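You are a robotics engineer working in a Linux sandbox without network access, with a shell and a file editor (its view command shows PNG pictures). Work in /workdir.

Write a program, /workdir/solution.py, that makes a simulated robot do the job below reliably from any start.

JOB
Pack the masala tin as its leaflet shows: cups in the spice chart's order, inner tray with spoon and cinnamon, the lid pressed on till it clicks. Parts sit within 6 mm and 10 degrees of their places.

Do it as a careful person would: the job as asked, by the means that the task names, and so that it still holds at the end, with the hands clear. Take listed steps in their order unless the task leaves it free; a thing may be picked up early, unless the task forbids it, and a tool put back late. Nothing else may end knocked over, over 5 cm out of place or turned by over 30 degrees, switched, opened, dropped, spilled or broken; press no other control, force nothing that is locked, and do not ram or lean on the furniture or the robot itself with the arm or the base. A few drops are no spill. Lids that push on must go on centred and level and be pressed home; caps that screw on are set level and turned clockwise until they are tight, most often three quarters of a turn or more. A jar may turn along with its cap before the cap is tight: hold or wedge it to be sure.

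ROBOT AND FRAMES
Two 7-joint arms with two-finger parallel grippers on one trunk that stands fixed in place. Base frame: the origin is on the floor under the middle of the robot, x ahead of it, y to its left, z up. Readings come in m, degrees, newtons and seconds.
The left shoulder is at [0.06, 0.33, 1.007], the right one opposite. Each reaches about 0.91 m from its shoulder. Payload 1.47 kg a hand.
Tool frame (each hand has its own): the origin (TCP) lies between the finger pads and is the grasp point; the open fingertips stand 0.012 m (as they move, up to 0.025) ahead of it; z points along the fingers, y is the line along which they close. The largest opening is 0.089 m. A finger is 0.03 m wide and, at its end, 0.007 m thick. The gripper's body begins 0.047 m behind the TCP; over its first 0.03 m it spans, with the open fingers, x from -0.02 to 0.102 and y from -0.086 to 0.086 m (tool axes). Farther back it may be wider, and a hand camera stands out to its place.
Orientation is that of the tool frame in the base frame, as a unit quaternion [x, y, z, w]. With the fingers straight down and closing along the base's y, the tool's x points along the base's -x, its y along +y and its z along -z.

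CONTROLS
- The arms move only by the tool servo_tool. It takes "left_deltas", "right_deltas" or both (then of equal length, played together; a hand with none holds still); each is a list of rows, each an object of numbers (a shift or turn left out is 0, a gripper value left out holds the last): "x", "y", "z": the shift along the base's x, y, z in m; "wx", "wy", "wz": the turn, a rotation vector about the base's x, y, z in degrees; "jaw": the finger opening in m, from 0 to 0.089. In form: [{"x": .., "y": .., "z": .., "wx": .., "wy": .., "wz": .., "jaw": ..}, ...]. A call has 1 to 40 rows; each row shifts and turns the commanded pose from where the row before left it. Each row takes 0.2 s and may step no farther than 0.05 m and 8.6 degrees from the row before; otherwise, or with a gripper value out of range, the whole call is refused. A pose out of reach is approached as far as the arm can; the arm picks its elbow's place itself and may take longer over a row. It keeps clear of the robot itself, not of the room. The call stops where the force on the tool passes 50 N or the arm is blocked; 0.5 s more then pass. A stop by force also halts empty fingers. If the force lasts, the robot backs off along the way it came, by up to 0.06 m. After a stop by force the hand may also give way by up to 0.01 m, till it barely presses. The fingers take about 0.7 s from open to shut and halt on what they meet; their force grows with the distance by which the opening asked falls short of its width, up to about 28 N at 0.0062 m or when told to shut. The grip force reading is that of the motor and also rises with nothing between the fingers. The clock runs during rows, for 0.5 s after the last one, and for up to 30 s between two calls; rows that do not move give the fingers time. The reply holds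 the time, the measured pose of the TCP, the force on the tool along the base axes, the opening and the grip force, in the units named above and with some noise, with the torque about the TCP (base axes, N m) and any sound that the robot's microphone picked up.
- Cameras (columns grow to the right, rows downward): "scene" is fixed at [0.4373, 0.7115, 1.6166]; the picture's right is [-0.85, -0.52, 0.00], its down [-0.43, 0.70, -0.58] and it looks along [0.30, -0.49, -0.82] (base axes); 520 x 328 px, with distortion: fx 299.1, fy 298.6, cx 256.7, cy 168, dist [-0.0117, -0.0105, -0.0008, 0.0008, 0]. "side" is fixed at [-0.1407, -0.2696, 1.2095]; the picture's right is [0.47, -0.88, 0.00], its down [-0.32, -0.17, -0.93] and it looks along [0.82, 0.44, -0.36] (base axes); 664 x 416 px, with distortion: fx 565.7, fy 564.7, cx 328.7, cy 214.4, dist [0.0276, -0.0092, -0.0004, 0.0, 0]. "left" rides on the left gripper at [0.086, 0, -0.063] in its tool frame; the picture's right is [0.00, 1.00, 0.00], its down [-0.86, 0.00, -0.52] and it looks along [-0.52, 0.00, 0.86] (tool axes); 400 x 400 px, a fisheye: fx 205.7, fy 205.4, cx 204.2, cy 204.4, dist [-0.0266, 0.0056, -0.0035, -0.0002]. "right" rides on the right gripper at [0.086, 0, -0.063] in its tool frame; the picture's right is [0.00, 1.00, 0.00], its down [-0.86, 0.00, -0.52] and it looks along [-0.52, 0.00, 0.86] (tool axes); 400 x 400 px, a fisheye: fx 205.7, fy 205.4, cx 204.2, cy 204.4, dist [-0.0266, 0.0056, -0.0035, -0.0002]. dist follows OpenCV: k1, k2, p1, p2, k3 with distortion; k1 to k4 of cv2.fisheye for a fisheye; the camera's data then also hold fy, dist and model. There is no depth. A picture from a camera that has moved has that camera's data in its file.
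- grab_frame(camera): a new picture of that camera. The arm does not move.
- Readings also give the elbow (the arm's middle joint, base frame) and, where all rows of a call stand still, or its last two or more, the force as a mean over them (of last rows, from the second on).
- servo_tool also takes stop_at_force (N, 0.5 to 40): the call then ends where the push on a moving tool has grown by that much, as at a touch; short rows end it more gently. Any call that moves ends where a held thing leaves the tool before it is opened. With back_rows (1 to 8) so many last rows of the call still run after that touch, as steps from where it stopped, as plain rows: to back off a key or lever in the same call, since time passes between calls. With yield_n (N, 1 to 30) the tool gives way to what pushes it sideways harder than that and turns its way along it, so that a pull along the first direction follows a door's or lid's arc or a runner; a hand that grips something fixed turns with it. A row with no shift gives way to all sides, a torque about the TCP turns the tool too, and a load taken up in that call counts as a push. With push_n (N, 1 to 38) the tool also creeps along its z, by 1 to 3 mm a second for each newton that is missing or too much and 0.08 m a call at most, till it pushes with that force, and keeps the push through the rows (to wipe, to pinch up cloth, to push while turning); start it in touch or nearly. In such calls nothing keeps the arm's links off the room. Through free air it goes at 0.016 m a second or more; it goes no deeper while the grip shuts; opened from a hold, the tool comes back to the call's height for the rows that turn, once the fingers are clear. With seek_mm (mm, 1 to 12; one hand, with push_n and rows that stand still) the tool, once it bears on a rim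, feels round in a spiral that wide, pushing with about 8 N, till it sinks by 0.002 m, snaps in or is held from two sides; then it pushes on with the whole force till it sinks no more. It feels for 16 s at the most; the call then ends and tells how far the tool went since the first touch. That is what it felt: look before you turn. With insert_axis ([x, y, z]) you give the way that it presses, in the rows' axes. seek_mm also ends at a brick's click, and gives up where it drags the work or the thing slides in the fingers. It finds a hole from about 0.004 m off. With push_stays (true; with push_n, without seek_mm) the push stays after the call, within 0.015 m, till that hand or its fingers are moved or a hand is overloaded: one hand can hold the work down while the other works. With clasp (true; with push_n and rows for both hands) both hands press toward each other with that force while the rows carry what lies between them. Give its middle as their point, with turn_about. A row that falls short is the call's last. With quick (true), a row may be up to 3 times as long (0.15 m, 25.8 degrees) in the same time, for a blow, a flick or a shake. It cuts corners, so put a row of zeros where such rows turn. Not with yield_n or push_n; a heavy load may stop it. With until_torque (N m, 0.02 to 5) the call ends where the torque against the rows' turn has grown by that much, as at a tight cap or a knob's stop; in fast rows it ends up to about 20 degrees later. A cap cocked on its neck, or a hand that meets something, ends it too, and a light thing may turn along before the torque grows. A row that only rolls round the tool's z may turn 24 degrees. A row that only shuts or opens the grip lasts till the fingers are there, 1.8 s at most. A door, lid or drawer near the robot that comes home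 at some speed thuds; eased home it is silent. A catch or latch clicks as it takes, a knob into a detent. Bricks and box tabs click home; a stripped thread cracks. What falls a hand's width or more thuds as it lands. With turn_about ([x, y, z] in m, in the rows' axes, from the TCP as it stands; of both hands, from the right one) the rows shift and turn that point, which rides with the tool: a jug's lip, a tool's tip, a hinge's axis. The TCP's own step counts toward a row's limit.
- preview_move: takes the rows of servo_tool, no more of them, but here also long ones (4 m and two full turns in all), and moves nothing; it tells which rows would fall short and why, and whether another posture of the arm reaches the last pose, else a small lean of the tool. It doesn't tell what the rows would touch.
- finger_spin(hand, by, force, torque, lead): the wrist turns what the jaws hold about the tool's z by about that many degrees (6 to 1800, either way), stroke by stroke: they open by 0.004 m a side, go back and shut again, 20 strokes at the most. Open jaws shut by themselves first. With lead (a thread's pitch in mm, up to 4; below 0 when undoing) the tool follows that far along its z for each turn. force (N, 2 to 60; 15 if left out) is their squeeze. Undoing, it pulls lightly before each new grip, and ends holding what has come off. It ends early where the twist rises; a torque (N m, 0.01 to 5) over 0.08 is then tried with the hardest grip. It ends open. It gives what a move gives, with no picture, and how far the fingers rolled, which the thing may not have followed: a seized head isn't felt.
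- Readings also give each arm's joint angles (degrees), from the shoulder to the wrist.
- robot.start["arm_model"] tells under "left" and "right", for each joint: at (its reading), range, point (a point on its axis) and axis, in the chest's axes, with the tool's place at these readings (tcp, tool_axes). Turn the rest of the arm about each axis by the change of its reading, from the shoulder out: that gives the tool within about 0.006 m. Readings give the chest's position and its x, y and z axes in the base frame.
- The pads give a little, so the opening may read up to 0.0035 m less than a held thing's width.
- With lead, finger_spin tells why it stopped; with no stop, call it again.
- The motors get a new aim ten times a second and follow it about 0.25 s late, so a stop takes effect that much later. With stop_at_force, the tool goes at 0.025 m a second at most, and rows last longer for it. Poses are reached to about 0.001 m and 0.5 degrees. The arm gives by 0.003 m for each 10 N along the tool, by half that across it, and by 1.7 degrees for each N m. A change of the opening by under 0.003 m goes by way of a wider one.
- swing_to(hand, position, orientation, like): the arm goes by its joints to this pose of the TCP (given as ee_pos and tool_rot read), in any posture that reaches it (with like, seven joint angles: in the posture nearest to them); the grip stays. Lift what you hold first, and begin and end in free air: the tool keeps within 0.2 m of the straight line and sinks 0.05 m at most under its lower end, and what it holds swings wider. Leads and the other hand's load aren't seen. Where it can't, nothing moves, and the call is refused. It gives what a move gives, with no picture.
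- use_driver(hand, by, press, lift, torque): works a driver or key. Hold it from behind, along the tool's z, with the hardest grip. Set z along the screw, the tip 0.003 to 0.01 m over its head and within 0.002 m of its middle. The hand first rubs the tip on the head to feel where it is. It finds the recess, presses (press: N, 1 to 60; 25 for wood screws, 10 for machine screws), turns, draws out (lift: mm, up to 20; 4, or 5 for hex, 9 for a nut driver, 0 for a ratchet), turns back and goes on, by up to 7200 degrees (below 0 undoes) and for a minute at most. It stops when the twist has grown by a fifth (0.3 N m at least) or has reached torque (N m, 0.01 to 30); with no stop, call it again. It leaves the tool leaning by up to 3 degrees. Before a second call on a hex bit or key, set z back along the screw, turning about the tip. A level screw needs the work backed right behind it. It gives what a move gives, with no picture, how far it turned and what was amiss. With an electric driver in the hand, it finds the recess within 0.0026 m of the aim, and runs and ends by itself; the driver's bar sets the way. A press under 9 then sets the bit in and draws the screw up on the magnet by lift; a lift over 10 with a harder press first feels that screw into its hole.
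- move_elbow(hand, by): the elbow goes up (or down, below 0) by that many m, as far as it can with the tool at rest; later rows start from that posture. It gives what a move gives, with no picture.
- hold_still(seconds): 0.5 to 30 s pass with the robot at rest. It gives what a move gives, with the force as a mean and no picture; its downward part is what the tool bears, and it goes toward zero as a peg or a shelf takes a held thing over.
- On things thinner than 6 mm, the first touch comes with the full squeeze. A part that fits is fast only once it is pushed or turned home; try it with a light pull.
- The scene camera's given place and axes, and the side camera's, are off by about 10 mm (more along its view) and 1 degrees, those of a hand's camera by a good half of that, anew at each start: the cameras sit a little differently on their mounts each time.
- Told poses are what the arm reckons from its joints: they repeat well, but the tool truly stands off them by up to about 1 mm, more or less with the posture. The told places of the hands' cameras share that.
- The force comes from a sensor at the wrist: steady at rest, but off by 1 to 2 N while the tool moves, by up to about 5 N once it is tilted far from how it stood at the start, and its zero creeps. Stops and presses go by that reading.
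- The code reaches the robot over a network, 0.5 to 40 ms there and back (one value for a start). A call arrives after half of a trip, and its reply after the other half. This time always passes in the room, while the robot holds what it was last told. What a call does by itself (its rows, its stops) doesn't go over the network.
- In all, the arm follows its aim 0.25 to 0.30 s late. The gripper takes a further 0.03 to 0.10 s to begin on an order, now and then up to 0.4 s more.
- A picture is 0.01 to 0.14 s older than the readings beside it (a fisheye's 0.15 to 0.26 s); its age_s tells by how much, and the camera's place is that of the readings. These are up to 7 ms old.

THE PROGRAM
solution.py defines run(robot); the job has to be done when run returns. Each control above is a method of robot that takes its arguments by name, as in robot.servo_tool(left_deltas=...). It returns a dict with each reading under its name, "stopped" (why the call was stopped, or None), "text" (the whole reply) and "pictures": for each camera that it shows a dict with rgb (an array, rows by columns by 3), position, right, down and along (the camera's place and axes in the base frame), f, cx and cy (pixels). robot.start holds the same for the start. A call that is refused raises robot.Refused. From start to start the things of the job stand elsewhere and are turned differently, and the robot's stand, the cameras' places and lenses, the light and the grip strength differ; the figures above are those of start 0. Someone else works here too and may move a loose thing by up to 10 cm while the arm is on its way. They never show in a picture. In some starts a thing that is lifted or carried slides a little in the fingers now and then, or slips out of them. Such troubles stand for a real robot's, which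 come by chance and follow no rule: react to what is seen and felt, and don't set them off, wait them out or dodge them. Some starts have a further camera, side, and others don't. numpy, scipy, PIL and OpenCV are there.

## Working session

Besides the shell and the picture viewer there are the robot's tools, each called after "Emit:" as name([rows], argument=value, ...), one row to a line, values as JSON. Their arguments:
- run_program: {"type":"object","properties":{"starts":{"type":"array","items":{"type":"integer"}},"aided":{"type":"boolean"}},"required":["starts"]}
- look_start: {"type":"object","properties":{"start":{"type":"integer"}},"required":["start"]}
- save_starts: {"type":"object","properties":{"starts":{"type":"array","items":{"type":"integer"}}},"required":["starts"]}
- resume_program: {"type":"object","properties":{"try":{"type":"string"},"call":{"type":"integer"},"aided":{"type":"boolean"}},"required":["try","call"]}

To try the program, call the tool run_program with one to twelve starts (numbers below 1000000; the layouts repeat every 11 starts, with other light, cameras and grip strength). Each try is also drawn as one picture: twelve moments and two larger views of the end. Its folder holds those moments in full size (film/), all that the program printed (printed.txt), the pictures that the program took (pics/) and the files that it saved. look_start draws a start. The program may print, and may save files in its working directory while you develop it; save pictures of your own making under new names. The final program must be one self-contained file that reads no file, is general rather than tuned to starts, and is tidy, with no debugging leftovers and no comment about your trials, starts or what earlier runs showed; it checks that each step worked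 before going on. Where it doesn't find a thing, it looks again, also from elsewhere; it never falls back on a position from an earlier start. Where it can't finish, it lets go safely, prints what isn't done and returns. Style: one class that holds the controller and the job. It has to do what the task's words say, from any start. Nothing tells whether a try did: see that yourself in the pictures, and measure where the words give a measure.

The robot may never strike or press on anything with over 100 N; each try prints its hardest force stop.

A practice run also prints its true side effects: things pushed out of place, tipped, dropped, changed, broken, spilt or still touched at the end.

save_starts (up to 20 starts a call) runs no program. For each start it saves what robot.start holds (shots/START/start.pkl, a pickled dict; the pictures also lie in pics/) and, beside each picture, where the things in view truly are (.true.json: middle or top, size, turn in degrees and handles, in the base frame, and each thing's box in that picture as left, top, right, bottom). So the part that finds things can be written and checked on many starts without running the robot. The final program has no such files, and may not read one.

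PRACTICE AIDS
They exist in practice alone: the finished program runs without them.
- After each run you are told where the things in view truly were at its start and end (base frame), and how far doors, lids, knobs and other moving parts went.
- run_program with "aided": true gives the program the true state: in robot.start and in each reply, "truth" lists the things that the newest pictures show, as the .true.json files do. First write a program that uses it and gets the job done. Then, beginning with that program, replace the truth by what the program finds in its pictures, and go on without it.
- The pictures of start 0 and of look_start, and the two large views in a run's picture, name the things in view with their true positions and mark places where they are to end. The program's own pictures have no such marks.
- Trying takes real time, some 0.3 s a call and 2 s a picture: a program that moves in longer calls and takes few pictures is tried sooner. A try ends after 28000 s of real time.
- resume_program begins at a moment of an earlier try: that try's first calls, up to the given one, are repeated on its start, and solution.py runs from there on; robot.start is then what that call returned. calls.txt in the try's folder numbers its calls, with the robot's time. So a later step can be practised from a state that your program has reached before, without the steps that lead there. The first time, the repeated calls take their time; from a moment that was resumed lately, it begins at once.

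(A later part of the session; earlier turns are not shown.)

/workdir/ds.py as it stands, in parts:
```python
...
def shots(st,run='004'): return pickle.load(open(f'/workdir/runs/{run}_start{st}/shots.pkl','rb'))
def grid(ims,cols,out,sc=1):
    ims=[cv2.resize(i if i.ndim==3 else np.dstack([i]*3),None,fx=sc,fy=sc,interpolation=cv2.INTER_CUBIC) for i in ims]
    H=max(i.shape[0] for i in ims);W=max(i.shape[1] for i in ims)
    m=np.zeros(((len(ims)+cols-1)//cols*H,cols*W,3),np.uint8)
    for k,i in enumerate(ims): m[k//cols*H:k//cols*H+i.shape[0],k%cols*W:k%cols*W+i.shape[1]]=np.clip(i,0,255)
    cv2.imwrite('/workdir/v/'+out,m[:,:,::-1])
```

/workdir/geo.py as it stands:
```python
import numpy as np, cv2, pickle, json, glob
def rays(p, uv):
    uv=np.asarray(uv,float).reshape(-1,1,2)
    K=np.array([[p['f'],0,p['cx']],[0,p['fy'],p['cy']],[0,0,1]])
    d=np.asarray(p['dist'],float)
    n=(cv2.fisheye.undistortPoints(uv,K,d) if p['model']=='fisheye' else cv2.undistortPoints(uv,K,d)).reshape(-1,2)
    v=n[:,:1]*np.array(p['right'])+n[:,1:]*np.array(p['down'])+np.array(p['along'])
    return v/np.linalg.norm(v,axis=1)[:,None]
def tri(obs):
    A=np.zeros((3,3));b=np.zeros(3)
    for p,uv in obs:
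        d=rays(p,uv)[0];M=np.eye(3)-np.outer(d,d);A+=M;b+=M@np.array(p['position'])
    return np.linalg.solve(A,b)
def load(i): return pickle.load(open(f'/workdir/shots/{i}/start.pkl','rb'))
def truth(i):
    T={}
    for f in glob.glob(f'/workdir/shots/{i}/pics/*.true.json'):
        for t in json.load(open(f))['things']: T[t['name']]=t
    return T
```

View /workdir/v/a.png

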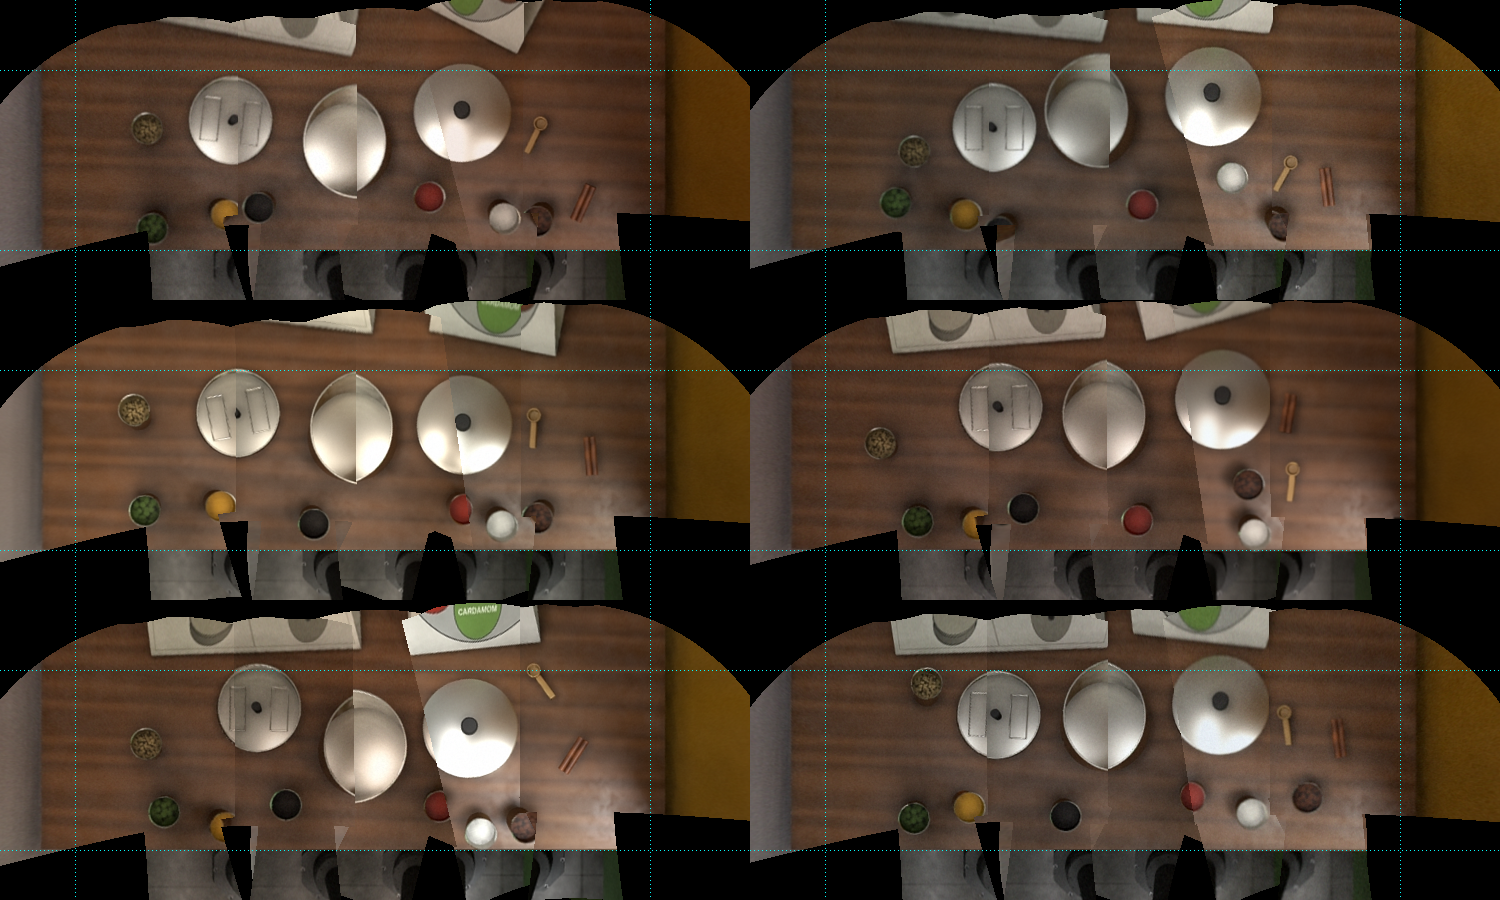

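```bash
cd /workdir && ls && cat kin.py xp.py
```

```text
aid1.py
cal0.py
col0.py
corr.pkl
ds.py
geo.py
kin.py
mm.py
mont.py
per0.py
pics
runs
shots
solution.py
start0
v
xp.py
import numpy as np
from scipy.spatial.transform import Rotation as Rot
def tool(yaw,tilt):
    "fingers down, camera toward yaw, fingers leaning toward yaw by tilt"
    return (Rot.from_euler('z',yaw,degrees=True)*Rot.from_euler('y',-tilt,degrees=True)*Rot.from_quat([1,0,0,0])).as_matrix()
class Arm:
    def __init__(s,start,h):
        m=start['arm_model'][h]; C=np.array(start['chest axes']).T; c=np.array(start['chest position'])
        s.at=np.array(m['at']); s.rng=np.array(m['range'])
        s.pt=np.array(m['point'])@C.T+c; s.ax=np.array(m['axis'])@C.T; s.ax/=np.linalg.norm(s.ax,axis=1)[:,None]
        s.tcp=C@np.array(m['tcp'])+c; s.R=C@np.array(m['tool_axes']).T
    def fk(s,q):
        R=np.eye(3);t=np.zeros(3);P=[];A=[]
        Rs=Rot.from_rotvec(s.ax*np.radians(q-s.at)[:,None]).as_matrix()
        for i in range(7):
            P.append(R@s.pt[i]+t);A.append(R@s.ax[i])
            t=t+R@(s.pt[i]-Rs[i]@s.pt[i]);R=R@Rs[i]
        return R@s.tcp+t,R@s.R,np.array(P),np.array(A)
    def ik(s,p,R,q0,n=100):
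        q=np.array(q0,float)
        for _ in range(n):
            x,Rx,P,A=s.fk(q)
            e=np.r_[p-x,0.3*Rot.from_matrix(R@Rx.T).as_rotvec()]
            if np.linalg.norm(e)<1e-4: return q,0
            J=np.vstack([np.cross(A,x-P).T,0.3*A.T])
            dq=J.T@np.linalg.solve(J@J.T+1e-4*np.eye(6),e)
            dq*=min(1,0.3/np.abs(dq).max())
            q=np.clip(q+np.degrees(dq),s.rng[:,0]+2,s.rng[:,1]-2)
        return q,np.linalg.norm(e)
import pickle
np.set_printoptions(precision=4,suppress=True,linewidth=170)
def tiplen(g): 
    y=0.0355-(0.089-g)/2; return 0.012+np.sqrt(0.055**2-y*y)-0.042
class X:
    def __init__(s,robot):
        s.r=robot; st=robot.start; s.last=st; s.T={}; s.shots=[]; s.note(st)
        s.arms={h:Arm(st,h) for h in ('left','right')} if 'arm_model' in st else None
        s.cmd={h:s.pose(h) for h in ('left','right')}
    def pose(s,h): return np.array(s.last[h+'_ee_pos']),Rot.from_quat(s.last[h+'_tool_rot']).as_matrix()
    def note(s,r):
        tr=r.get('truth') or []
        if isinstance(tr,dict): tr=tr.get('things',[])
        for t in tr: s.T[t['name']]=t
    def at(s,n): return np.array(s.T[n]['centre'])
    def go(s,h,p,R=None,jaw=None,step=0.03,still=2,**kw):
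        p0,R0=s.cmd[h]; R=R0 if R is None else R; p=np.array(p,float)
        d=p-p0;w=Rot.from_matrix(R@R0.T).as_rotvec(degrees=True)
        n=int(max(1,np.ceil(np.linalg.norm(d)/step),np.ceil(np.linalg.norm(w)/8)))
        row=dict(zip(('x','y','z','wx','wy','wz'),map(float,np.r_[d,w]/n)))
        if jaw is not None: row['jaw']=jaw
        r=s.r.servo_tool(**{h+'_deltas':[row]*n+[{}]*still},**kw); s.last=r
        e=np.array(r[h+'_ee_pos'])-p
        s.cmd[h]=(p,R)
        if np.linalg.norm(e)>0.003 or r['stopped']: print('  !',h,p,r[h+'_ee_pos'],r['stopped'],r[h+'_joint angles']); s.cmd[h]=s.pose(h)
        extra=[l for l in r['text'].split('\n') if 'sound' in l or 'click' in l or 'thud' in l]
        if extra: print('  ',extra)
        return r
    def jaw(s,h,g,n=3): 
        r=s.r.servo_tool(**{h+'_deltas':[{'jaw':g}]+[{}]*n}); s.last=r
        extra=[l for l in r['text'].split('\n') if 'sound' in l or 'click' in l or 'thud' in l]
        if extra: print('  ',extra)
        return r
    def swing(s,h,p,R):
        q,e=s.arms[h].ik(np.array(p),R,[0,30,0,100,0,50,0])
        s.last=s.r.swing_to(hand=h,position=list(p),orientation=Rot.from_matrix(R).as_quat().tolist(),like=q.tolist()); s.cmd[h]=(np.array(p),R)
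    def shot(s,c,name=''):
        r=s.r.grab_frame(camera=c); s.note(r); s.shots.append((name,c,r['pictures'][c],{k:v for k,v in s.last.items() if k not in('pictures','text','truth')},dict(s.T)))
    def st(s,h): 
        r=s.last; return f"pos {np.array(r[h+'_ee_pos'])} F {r.get(h+'_mean force',r[h+'_force'])} tq {r[h+'_wrist_torque']} gap {r[h+'_finger_gap']} gf {r[h+'_gripper_force']}"
    def save(s): pickle.dump(s.shots,open('shots.pkl','wb'))
```

```bash
cd /workdir && cat aid1.py per0.py cal0.py ds.py
```

```text
SH={'left':np.array([0.06,0.33,1.007]),'right':np.array([0.06,-0.33,1.007])}
def stretch(h,p,R):
    v=p-0.247*R[:,2]-SH[h]; a=v@R[:,2]; return np.hypot(a,np.sqrt(v@v-a*a)-0.076)
def head(h,p): return np.degrees(np.arctan2(p[1]-SH[h][1],p[0]-SH[h][0]))
def need(h,poses):
    for t in range(0,40):
        if all(stretch(h,np.array(p),tool(y,t))<0.632 for p,y in poses): return t
    return 99
def run(robot):
    x=X(robot); L='left'; Rr='right'
    x.swing(L,[0.52,0.3,1.0],tool(0,10)); x.swing(Rr,[0.52,-0.3,1.0],tool(0,10))
    def tcp(tip,R,g): return np.array(tip)-R[:,2]*(tiplen(g)-0.0004)
    def pick(h,n,xy,ztip,yaw,tilt,g,w,lift):
        R=tool(yaw,tilt); p=tcp([xy[0],xy[1],ztip],R,w)
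        x.go(h,[p[0],p[1],0.88],R,g); x.go(h,p+[0,0,0.045]); x.shot(h,'pre '+n); x.go(h,p,step=0.012)
        x.jaw(h,0.0); print('grip',n,tilt,x.st(h)); x.go(h,p+[0,0,lift],step=0.015); print('   lifted',x.st(h)); x.shot(h,'held '+n); print('   ',x.at(n),x.T[n]['tilt'],x.T[n]['yaw'])
        return p
    def relay(n,ztip,yaw,w,g,spot,yaw2):
        c=x.at(n); t=need(Rr,[([c[0],c[1],0.86],yaw)])
        low=0.015*np.sin(np.radians(t)) if w<0.04 else 0
        p=pick(Rr,n,c,ztip+low,yaw,t,g,w,0.05); R=tool(yaw2,t); q=tcp([spot[0],spot[1],ztip+low],R,w)
        x.go(Rr,q+[0,0,0.05],R,step=0.02); x.go(Rr,q+[0,0,0.0005],step=0.01); x.jaw(Rr,g); x.go(Rr,q+[0,0,0.06]); x.shot(Rr,'relayed '+n); print('relayed',x.at(n),x.T[n]['yaw'])
        x.go(Rr,[0.55,-0.35,0.95],tool(0,10))
    def away(): x.go(L,[0.58,0.35,0.92],tool(0,10))
    for n,phi,yaw in (('chilli powder cup',120,-60),('mustard seed cup',60,58),('turmeric cup',0,0),('salt cup',None,-25),('coriander seed cup',-60,-58),('clove cup',-120,60),('cardamom cup',180,0)):
        tin=x.at('masala tin'); goal=tin[:2]+(0 if phi is None else 0.0575*np.array([np.cos(np.radians(phi)),np.sin(np.radians(phi))]))
        if 'clove' in n: away(); relay(n,0.76,0,0.055,0.08,[0.58,-0.03],20)
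        c=x.at(n); yp=head(L,c); t=need(L,[([c[0],c[1],0.86],yp),([goal[0],goal[1],0.855],yaw)])
        d=0.009; pick(L,n,c,0.776-d,yp,t,0.075,0.055,0.075)
        R=tool(yaw,t); zt=0.7775-d if 'chilli' in n else 0.7775+0.0015+0.015*np.sin(np.radians(t))
        q=tcp([goal[0],goal[1],zt],R,0.055); top=tcp([goal[0],goal[1],0.81+0.036-d],R,0.055)
        x.go(L,top,R,step=0.02); x.shot(L,'over '+n); print('   over',x.at(n)[:2]-goal,x.at(n)[2],x.T[n]['tilt'],x.st(L))
        x.go(L,q,step=0.005,stop_at_force=4); x.shot(L,'down '+n); print('   down',x.at(n)[:2]-goal,x.at(n)[2],x.st(L))
        x.jaw(L,0.061); x.go(L,top+[0,0,0.01],step=0.015); x.shot(L,'after '+n); print('   after',x.at(n)[:2]-goal,x.at(n)[2],x.T[n]['tilt'],'tin',x.at('masala tin'))
    tin=x.at('masala tin'); n='inner tray'; c=x.at(n); yp=x.T[n]['yaw']+90
    t=need(L,[([c[0],c[1],0.86],yp),([tin[0],tin[1],0.86],0)]); low=0.015*np.sin(np.radians(t))
    pick(L,n,c,0.746+low,yp,t,0.04,0.016,0.07); R=tool(0,t); q=tcp([tin[0],tin[1],0.746+low+0.0375],R,0.016)
    x.go(L,q+[0,0,0.0325],R,step=0.02); x.shot(L,'over '+n); print('   over',x.at(n)-tin,x.T[n]['tilt'])
    x.go(L,q-[0,0,0.003],step=0.004,stop_at_force=4); print(x.st(L)); x.jaw(L,0.03); x.go(L,q+[0,0,0.06]); x.shot(L,'after '+n); print('   after',x.at(n)-tin,x.T[n]['tilt'],x.T[n]['yaw'])
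    for n,side,w in (('cinnamon stick',-1,0.023),('spice spoon',1,0.011)):
        away(); relay(n,0.7415,x.T[n]['yaw']+90,w,0.045,[0.58,-0.03],0)
        tr=x.at('inner tray'); ty=x.T['inner tray']['yaw']+90; goal=tr[:2]+side*0.042*np.array([-np.sin(np.radians(ty)),np.cos(np.radians(ty))])
        c=x.at(n); yp=x.T[n]['yaw']+90; t=need(L,[([c[0],c[1],0.86],yp),([goal[0],goal[1],0.85],ty)]); zt=0.742+0.015*np.sin(np.radians(t))
        pick(L,n,c,zt,yp,t,0.045,w,0.075); R=tool(ty,t); q=tcp([goal[0],goal[1],zt+0.04],R,w)
        x.go(L,q+[0,0,0.035],R,step=0.02); x.shot(L,'over '+n); x.go(L,q-[0,0,0.003],step=0.004,stop_at_force=3); print(x.st(L)); x.jaw(L,w+0.008); x.go(L,q+[0,0,0.06]); x.shot(L,'after '+n); print('   after',x.at(n)[:2]-goal,x.at(n)[2],x.T[n]['tilt'],x.T[n]['yaw'])
    n='masala tin lid'; away(); relay(n,0.762,head(Rr,x.at(n)),0.028,0.05,[0.605,-0.06],25)
    c=x.at(n); tin=x.at('masala tin'); yp=head(L,c); y2=head(L,tin); t=need(L,[([c[0],c[1],0.87],yp),([tin[0],tin[1],0.87],y2)]); zt=0.762+0.015*np.sin(np.radians(t))
    pick(L,n,c,zt,yp,t,0.05,0.028,0.07); R=tool(y2,t); q=tcp([tin[0],tin[1],zt+0.062],R,0.028)
    x.go(L,q+[0,0,0.008],R,step=0.02); x.shot(L,'over '+n); print('   over',x.at(n)-tin,x.T[n]['tilt'])
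    for f in (3,6,10,10,10):
        r=x.go(L,q-[0,0,0.03],step=0.002,stop_at_force=f); x.shot(L,'press'); print(f,x.st(L),x.at(n)-x.at('masala tin'),x.T[n]['tilt'])
    print(r['text'])
    x.jaw(L,0.05); x.go(L,q+[0,0,0.05]); x.shot(L,'end'); print(x.at(n)-x.at('masala tin'),x.T[n]['tilt']); away()
    x.save()
import numpy as np, cv2
from scipy.spatial.transform import Rotation as Rot
def frame(p,corr=np.zeros(6)):
    R=np.column_stack([p['right'],p['down'],p['along']]); u,_,v=np.linalg.svd(R); R=u@v
    return np.array(p['position'])+R@corr[:3], R@Rot.from_rotvec(corr[3:]).as_matrix()
def project(p,P,corr=np.zeros(6)):
    c,R=frame(p,corr); Q=(P-c)@R
    r=np.hypot(Q[...,0],Q[...,1])+1e-12; t=np.arctan2(r,Q[...,2]); k=p['dist']; t2=t*t
    d=t*(1+t2*(k[0]+t2*(k[1]+t2*(k[2]+t2*k[3]))))/r
    return np.stack([p['f']*d*Q[...,0]+p['cx'],p['fy']*d*Q[...,1]+p['cy']],-1)
def sample(p,P,corr=np.zeros(6),img=None):
    uv=project(p,P,corr).astype(np.float32)
    return cv2.remap(p['rgb'].astype(np.float32) if img is None else img,uv[...,0],uv[...,1],cv2.INTER_CUBIC)
def ortho(p,c,z,half,res,corr=np.zeros(6),yaw=0):
    g=np.arange(half,-half-1e-9,-res); X,Y=np.meshgrid(g,g,indexing='ij'); a=np.radians(yaw)
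    return sample(p,np.stack([c[0]+X*np.cos(a)-Y*np.sin(a),c[1]+X*np.sin(a)+Y*np.cos(a),np.full_like(X,z)],-1),corr)
from ds import *; from per0 import *
from scipy.optimize import least_squares
from scipy.ndimage import gaussian_filter1d, map_coordinates
def logimg(p):
    if 'log' not in p: p['log']=np.log(p['rgb'].astype(np.float32)@np.array([.2,.4,.4],np.float32)+12)
    return p['log']
def ring(p,xy,z,r,reach,corr,n=72):
    a=np.linspace(0,2*np.pi,n,endpoint=False); N=np.stack([np.cos(a),np.sin(a)],1)
    c,R=frame(p,corr); px=np.linalg.norm(c-[*xy,z])/205; step=px/3
    xy=np.array(xy[:2],float)
    for rch in (reach,2*px):
        s=np.arange(-int(rch*2.1/step)-10,int(rch*2.1/step)+11)*step
        P=np.concatenate([xy+N[:,None]*(r+s)[None,:,None],np.full((n,len(s),1),z)],-1)
        I=sample(p,P,corr,logimg(p)); uv=project(p,P[:,len(s)//2],corr)
        ok=(np.hypot(uv[:,0]-200,uv[:,1]-200)<205)&(uv.min(1)>3)&(uv.max(1)<396)&(uv[:,1]<330)&~((uv[:,1]>230)&(np.abs(uv[:,0]-204)>55))
        D=-gaussian_filter1d(I,3.0,axis=1,order=2)*9*ok[:,None]
        g=np.linspace(-rch,rch,21); gr=np.linspace(-rch,rch,9)*0.6
        DX,DY,DR=np.meshgrid(g,g,gr,indexing='ij')
        off=DX[...,None]*N[:,0]+DY[...,None]*N[:,1]+DR[...,None]
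        sc=np.clip(D,-0.03,0.08)[np.arange(n),np.rint((off-s[0])/step).astype(int)].mean(-1)
        k=np.unravel_index(sc.argmax(),sc.shape); o=off[k]; best=sc[k]
        xy=xy+[DX[k],DY[k]]; r=r+DR[k]
    pts=[]
    for i in range(n):
        j=int(round((o[i]-s[0])/step)); w=D[i,j-4:j+5]; m=w.argmax()
        if 0<m<8 and w[m]>0.02:
            d=0.5*(w[m-1]-w[m+1])/(w[m-1]-2*w[m]+w[m+1]); pts.append(P[i,j-4+m]+np.r_[N[i],0]*d*step)
    return xy,r,best,project(p,np.array(pts).reshape(-1,3),corr)
def camrays(p,uv):
    x=(uv-[p['cx'],p['cy']])/[p['f'],p['fy']]; d=np.hypot(*x.T); t=d.copy(); k=p['dist']
    for _ in range(8): t2=t*t; t=d/(1+t2*(k[0]+t2*(k[1]+t2*(k[2]+t2*k[3]))))
    return np.c_[x*(np.sin(t)/d)[:,None],np.cos(t)]
def calib(st,h,verbose=True,run='004'):
    S=[s for s in shots(st,run) if s[1]==h]; corr=np.zeros(6)
    for it in range(2):
        obs=[]
        for k,(nm,_,p,rd,T) in enumerate(S):
            for n,t in T.items():
                if 'cup' in n and 'salt' not in n: z,r,kind=0.776,0.0265,0
                elif n=='masala tin': z,r,kind=0.802,0.089,1
                else: continue
                c,R=frame(p,corr); v=np.r_[t['centre'][:2],z]-c; uv=project(p,v+c,corr)
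                if -v[2]/np.linalg.norm(v)<0.65 or np.hypot(uv[0]-200,uv[1]-200)>170 or uv[1]>260: continue
                xy,rr,sc,uv=ring(p,t['centre'][:2],z,r,0.014 if it==0 else 0.004,corr)
                if sc>0.025 and len(uv)>35: obs.append((k,n,kind,camrays(p,uv)))
        names=sorted({o[1] for o in obs})
        def res(x,split=False):
            out=[]
            for k,n,kind,d in obs:
                c,R=frame(S[k][2],x[:6]); v=d@R.T; z=(0.7755,0.8015)[kind]; t=(z-c[2])/v[:,2]; Q=c[:2]+v[:,:2]*t[:,None]
                i=names.index(n); out.append((np.linalg.norm(Q-x[8+2*i:10+2*i],axis=1)-x[6+kind])/t*205)
            return out if split else np.concatenate(out+[x[:3]/0.006*3,x[3:6]/0.01*3])
        x0=np.r_[corr,0.0265,0.089,np.concatenate([S[0][4][n]['centre'][:2] for n in names])]
        o=least_squares(res,x0,loss='soft_l1',f_scale=0.3,x_scale=0.001); corr=o.x[:6]
    if verbose:
        print(st,h,len(obs),'corr mm',corr[:3]*1e3,'deg',np.degrees(corr[3:]),'r',o.x[6:8]*1e3,'rms',np.median(np.abs(o.fun)).round(3))
        print('   err',np.round((o.x[8:]-x0[8:])*1e3,1))
    return corr
if __name__=='__main__':
    C={(st,h):calib(st,h) for st in (0,2,5,7,8,14) for h in ('left','right')}
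    pickle.dump(C,open('corr.pkl','wb'))
import pickle,numpy as np,cv2
from scipy.spatial.transform import Rotation as Rot
np.set_printoptions(precision=4,suppress=True,linewidth=170)
def shots(st,run='004'): return pickle.load(open(f'/workdir/runs/{run}_start{st}/shots.pkl','rb'))
def grid(ims,cols,out,sc=1):
    ims=[cv2.resize(i if i.ndim==3 else np.dstack([i]*3),None,fx=sc,fy=sc,interpolation=cv2.INTER_CUBIC) for i in ims]
    H=max(i.shape[0] for i in ims);W=max(i.shape[1] for i in ims)
    m=np.zeros(((len(ims)+cols-1)//cols*H,cols*W,3),np.uint8)
    for k,i in enumerate(ims): m[k//cols*H:k//cols*H+i.shape[0],k%cols*W:k%cols*W+i.shape[1]]=np.clip(i,0,255)
    cv2.imwrite('/workdir/v/'+out,m[:,:,::-1])
```

```bash
cd /workdir && cat > t0.py <<'E'
from ds import *
S=shots(2)
grid([s[2]['rgb'] for s in S[:5]+S[10:14]],3,'a.png')
for s in S[:1]:
    for n,t in s[4].items(): print(n,t)
print(S[0][3])
E
python3 t0.py; ls runs; ls runs/006_start2
```

```text
masala tin {'name': 'masala tin', 'centre': [0.754, 0.168, 0.771], 'size': [0.18, 0.18, 0.062], 'yaw': -89.0, 'tilt': 0, 'foot_top_z': [0.74, 0.802]}
salt cup {'name': 'salt cup', 'centre': [0.65, -0.11, 0.758], 'size': [0.056, 0.054, 0.036], 'yaw': -111.0, 'tilt': 0, 'foot_top_z': [0.74, 0.776]}
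turmeric cup {'name': 'turmeric cup', 'centre': [0.581, 0.428, 0.758], 'size': [0.056, 0.054, 0.036], 'yaw': -73.0, 'tilt': 0, 'foot_top_z': [0.74, 0.776]}
mustard seed cup {'name': 'mustard seed cup', 'centre': [0.55, 0.339, 0.758], 'size': [0.056, 0.054, 0.036], 'yaw': -79.0, 'tilt': 0, 'foot_top_z': [0.74, 0.776]}
chilli powder cup {'name': 'chilli powder cup', 'centre': [0.598, 0.06, 0.758], 'size': [0.056, 0.054, 0.036], 'yaw': -59.0, 'tilt': 0, 'foot_top_z': [0.74, 0.776]}
cardamom cup {'name': 'cardamom cup', 'centre': [0.602, 0.552, 0.758], 'size': [0.056, 0.054, 0.036], 'yaw': -114.0, 'tilt': 0, 'foot_top_z': [0.74, 0.776]}
clove cup {'name': 'clove cup', 'centre': [0.565, -0.202, 0.758], 'size': [0.056, 0.054, 0.036], 'yaw': -98.0, 'tilt': 0, 'foot_top_z': [0.74, 0.776]}
coriander seed cup {'name': 'coriander seed cup', 'centre': [0.693, 0.519, 0.758], 'size': [0.056, 0.054, 0.036], 'yaw': -80.0, 'tilt': 0, 'foot_top_z': [0.74, 0.776]}
inner tray {'name': 'inner tray', 'centre': [0.743, 0.362, 0.749], 'size': [0.17, 0.17, 0.019], 'yaw': -90.0, 'tilt': 0, 'foot_top_z': [0.74, 0.759]}
spice spoon {'name': 'spice spoon', 'centre': [0.655, -0.221, 0.745], 'size': [0.026, 0.076, 0.011], 'yaw': -120.0, 'tilt': 0, 'foot_top_z': [0.74, 0.751]}
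cinnamon stick {'name': 'cinnamon stick', 'centre': [0.629, -0.303, 0.746], 'size': [0.023, 0.074, 0.012], 'yaw': -83.0, 'tilt': 0, 'foot_top_z': [0.74, 0.752]}
masala tin lid {'name': 'masala tin lid', 'centre': [0.802, -0.074, 0.759], 'size': [0.187, 0.187, 0.038], 'yaw': -86.0, 'tilt': 0, 'foot_top_z': [0.74, 0.778]}
{'stopped': None, 't': 10.9, 'left_ee_pos': [0.6015, 0.4899, 0.9418], 'left_tool_rot': [0.981, 0.09, 0.172, -0.012], 'left_force': [-0.4, -0.2, -0.8], 'left_mean force': [-0.38, -0.06, -0.42], 'left_wrist_torque': [0.04, -0.1, 0.01], 'left_finger_gap': 0.0887, 'left_gripper_force': 0.1, 'left_joint angles': [-6.2, 7.4, -11.1, 119.5, 7.3, 33.7, -11.9], 'left_elbow': [0.1471, 0.3501, 1.2911], 'right_ee_pos': [0.5201, -0.2998, 0.9999], 'right_tool_rot': [0.996, 0.001, 0.087, 0.0], 'right_force': [0.0, 0.1, -0.3], 'right_mean force': [0.01, 0.12, -0.16], 'right_wrist_torque': [-0.05, -0.01, 0.0], 'right_finger_gap': 0.0887, 'right_gripper_force': 0.1, 'right_joint angles': [3.2, -10.1, 0.8, 125.1, -0.7, 55.0, 4.2], 'right_elbow': [0.0601, -0.3289, 1.305], "left joints allow a turn about the tool's z of": [160.0, -190.0], 'chest position': [0.0002, -0.0001, 1.0071], 'chest axes': [[1.0, 0.0, 0.0], [0.0, 1.0, 0.0], [0.0, 0.0, 1.0]]}
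002_start0
003_start0
004_start0
004_start14
004_start2
004_start5
004_start7
004_start8
005_start0
006_start2
007_start2
calls.txt
film
film.png
pics
printed.txt
shots.pkl
solution.py
```

View /workdir/v/a.png

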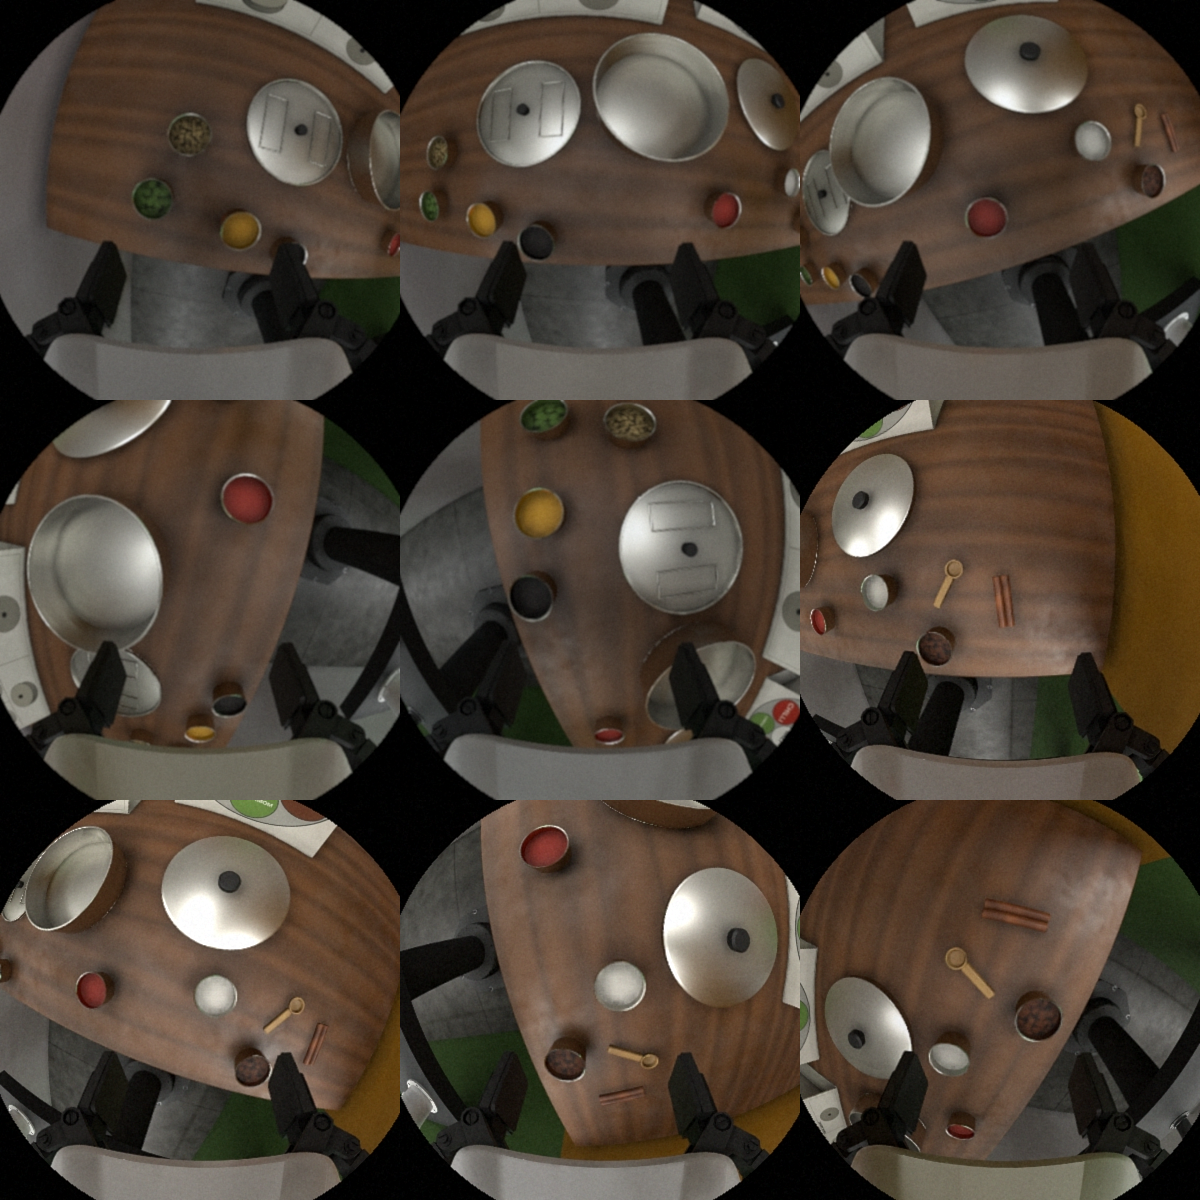

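View /workdir/start0/pics/000_scene.png

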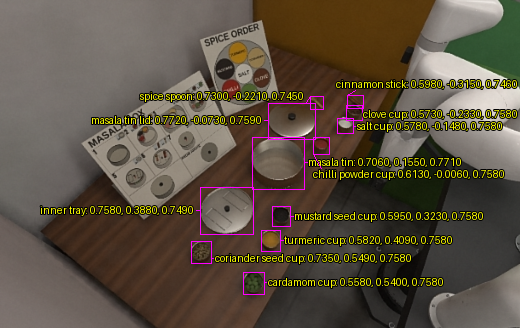

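```bash
cd /workdir && cat > t0.py <<'E'
from ds import *
S=shots(2,'006')
for i,s in enumerate(S): print(i,s[0],s[1],end=' | ')
idx=[i for i,s in enumerate(S) if s[0] in('pre mustard seed cup','held mustard seed cup','over mustard seed cup','after mustard seed cup','over salt cup','after salt cup','over cardamom cup','down cardamom cup','after cardamom cup','held inner tray','over inner tray','after inner tray')]
grid([S[i][2]['rgb'] for i in idx],4,'a.png')
import json,glob
from geo import *
print()
print([[t['yaw'] for t in (truth(i).values() if isinstance(truth(i),dict) else truth(i)) if t['name']=='masala tin'] for i in range(11)])
E
python3 t0.py
```

```text
0 pre chilli powder cup left | 1 held chilli powder cup left | 2 over chilli powder cup left | 3 down chilli powder cup left | 4 after chilli powder cup left | 5 pre mustard seed cup left | 6 held mustard seed cup left | 7 over mustard seed cup left | 8 down mustard seed cup left | 9 after mustard seed cup left | 10 pre turmeric cup left | 11 held turmeric cup left | 12 over turmeric cup left | 13 down turmeric cup left | 14 after turmeric cup left | 15 pre salt cup left | 16 held salt cup left | 17 over salt cup left | 18 down salt cup left | 19 after salt cup left | 20 pre coriander seed cup left | 21 held coriander seed cup left | 22 over coriander seed cup left | 23 down coriander seed cup left | 24 after coriander seed cup left | 25 pre clove cup right | 26 held clove cup right | 27 relayed clove cup right | 28 pre clove cup left | 29 held clove cup left | 30 over clove cup left | 31 down clove cup left | 32 after clove cup left | 33 pre cardamom cup left | 34 held cardamom cup left | 35 over cardamom cup left | 36 down cardamom cup left | 37 after cardamom cup left | 38 pre inner tray left | 39 held inner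 tray left | 40 over inner tray left | 41 after inner tray left | 42 pre cinnamon stick right | 43 held cinnamon stick right | 44 relayed cinnamon stick right | 45 pre cinnamon stick left | 46 held cinnamon stick left | 47 over cinnamon stick left | 48 after cinnamon stick left | 49 pre spice spoon right | 50 held spice spoon right | 51 relayed spice spoon right | 52 pre spice spoon left | 53 held spice spoon left | 54 over spice spoon left | 55 after spice spoon left | 56 pre masala tin lid right | 57 held masala tin lid right | 58 relayed masala tin lid right | 59 pre masala tin lid left | 60 held masala tin lid left | 61 over masala tin lid left | 62 press left | 63 press left | 64 press left | 65 press left | 66 press left | 67 end left | 
[[-97.0], [-83.0], [-89.0], [-101.0], [-77.0], [-81.0], [-73.0], [-82.0], [-96.0], [-80.0], [-104.0]]
```

View /workdir/v/a.png

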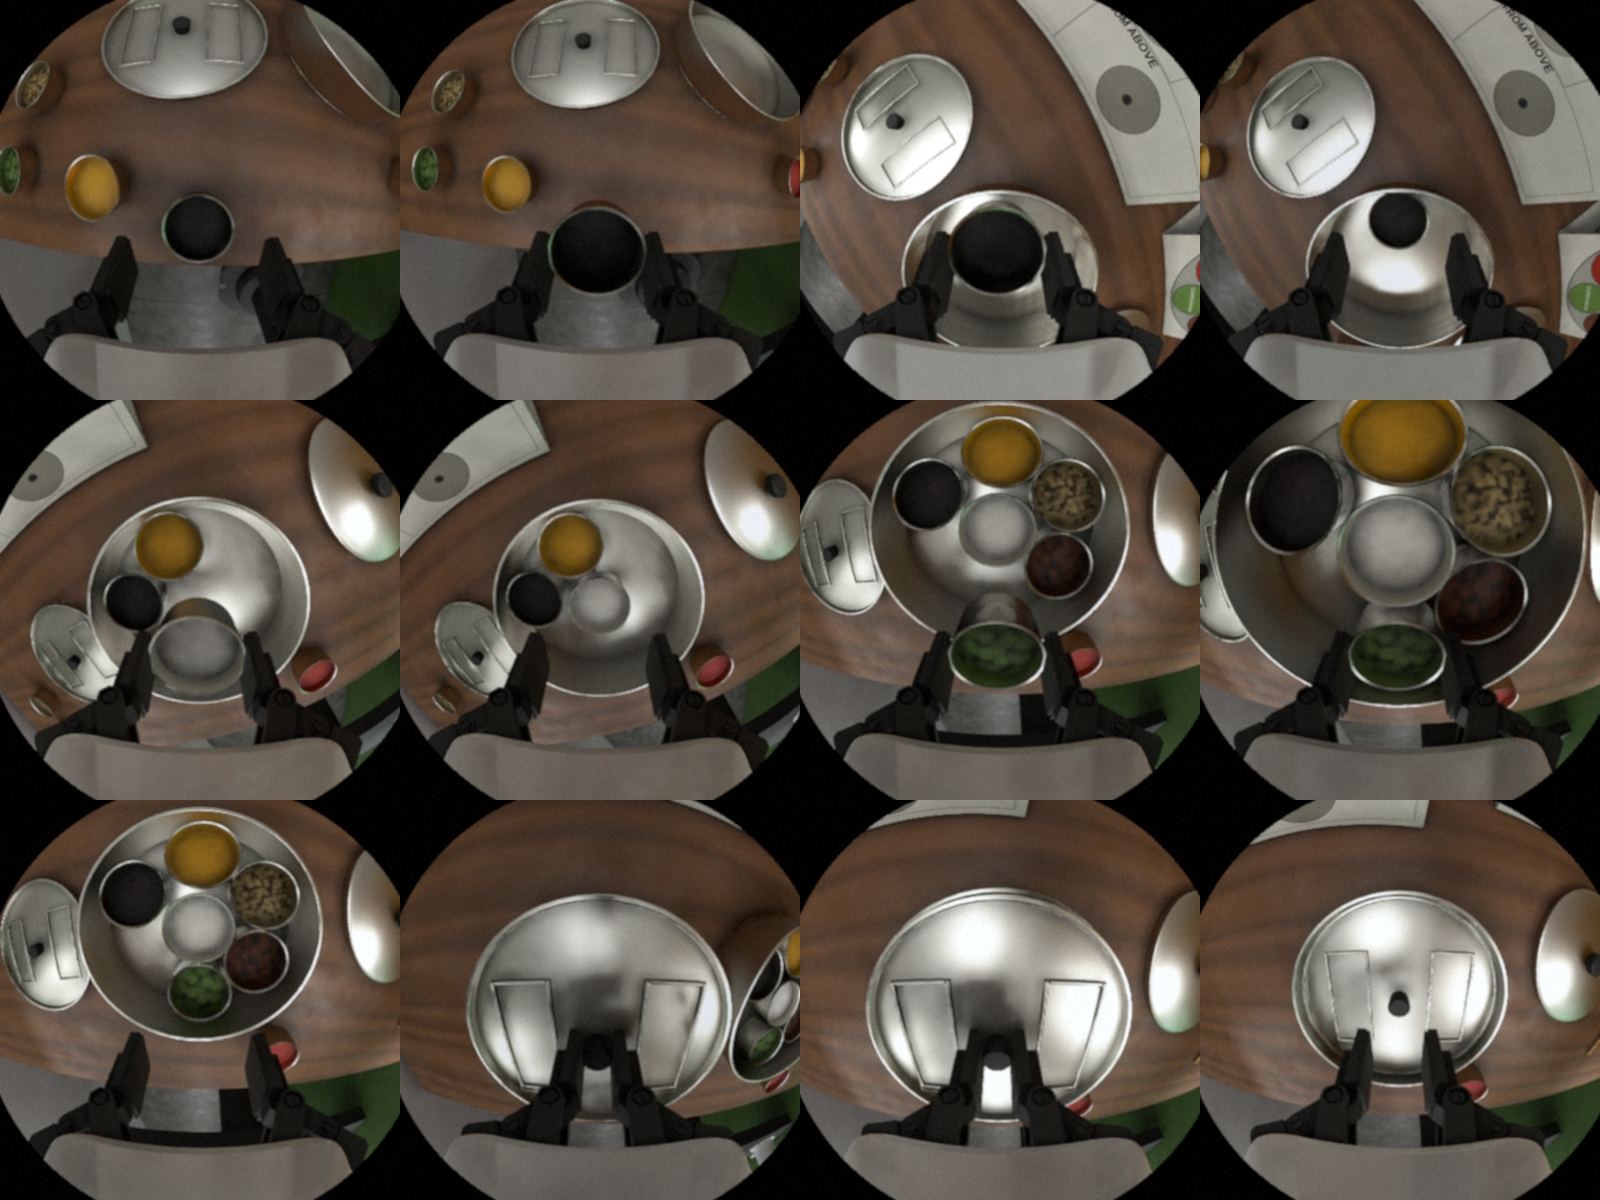

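```bash
cd /workdir && cat > t0.py <<'E'
from ds import *
S=shots(2,'006')
grid([S[i][2]['rgb'] for i in (42,45,46,47,48,52,53,54,55,59,60,61)],4,'a.png')
E
python3 t0.py
```

```text
(no output)
```

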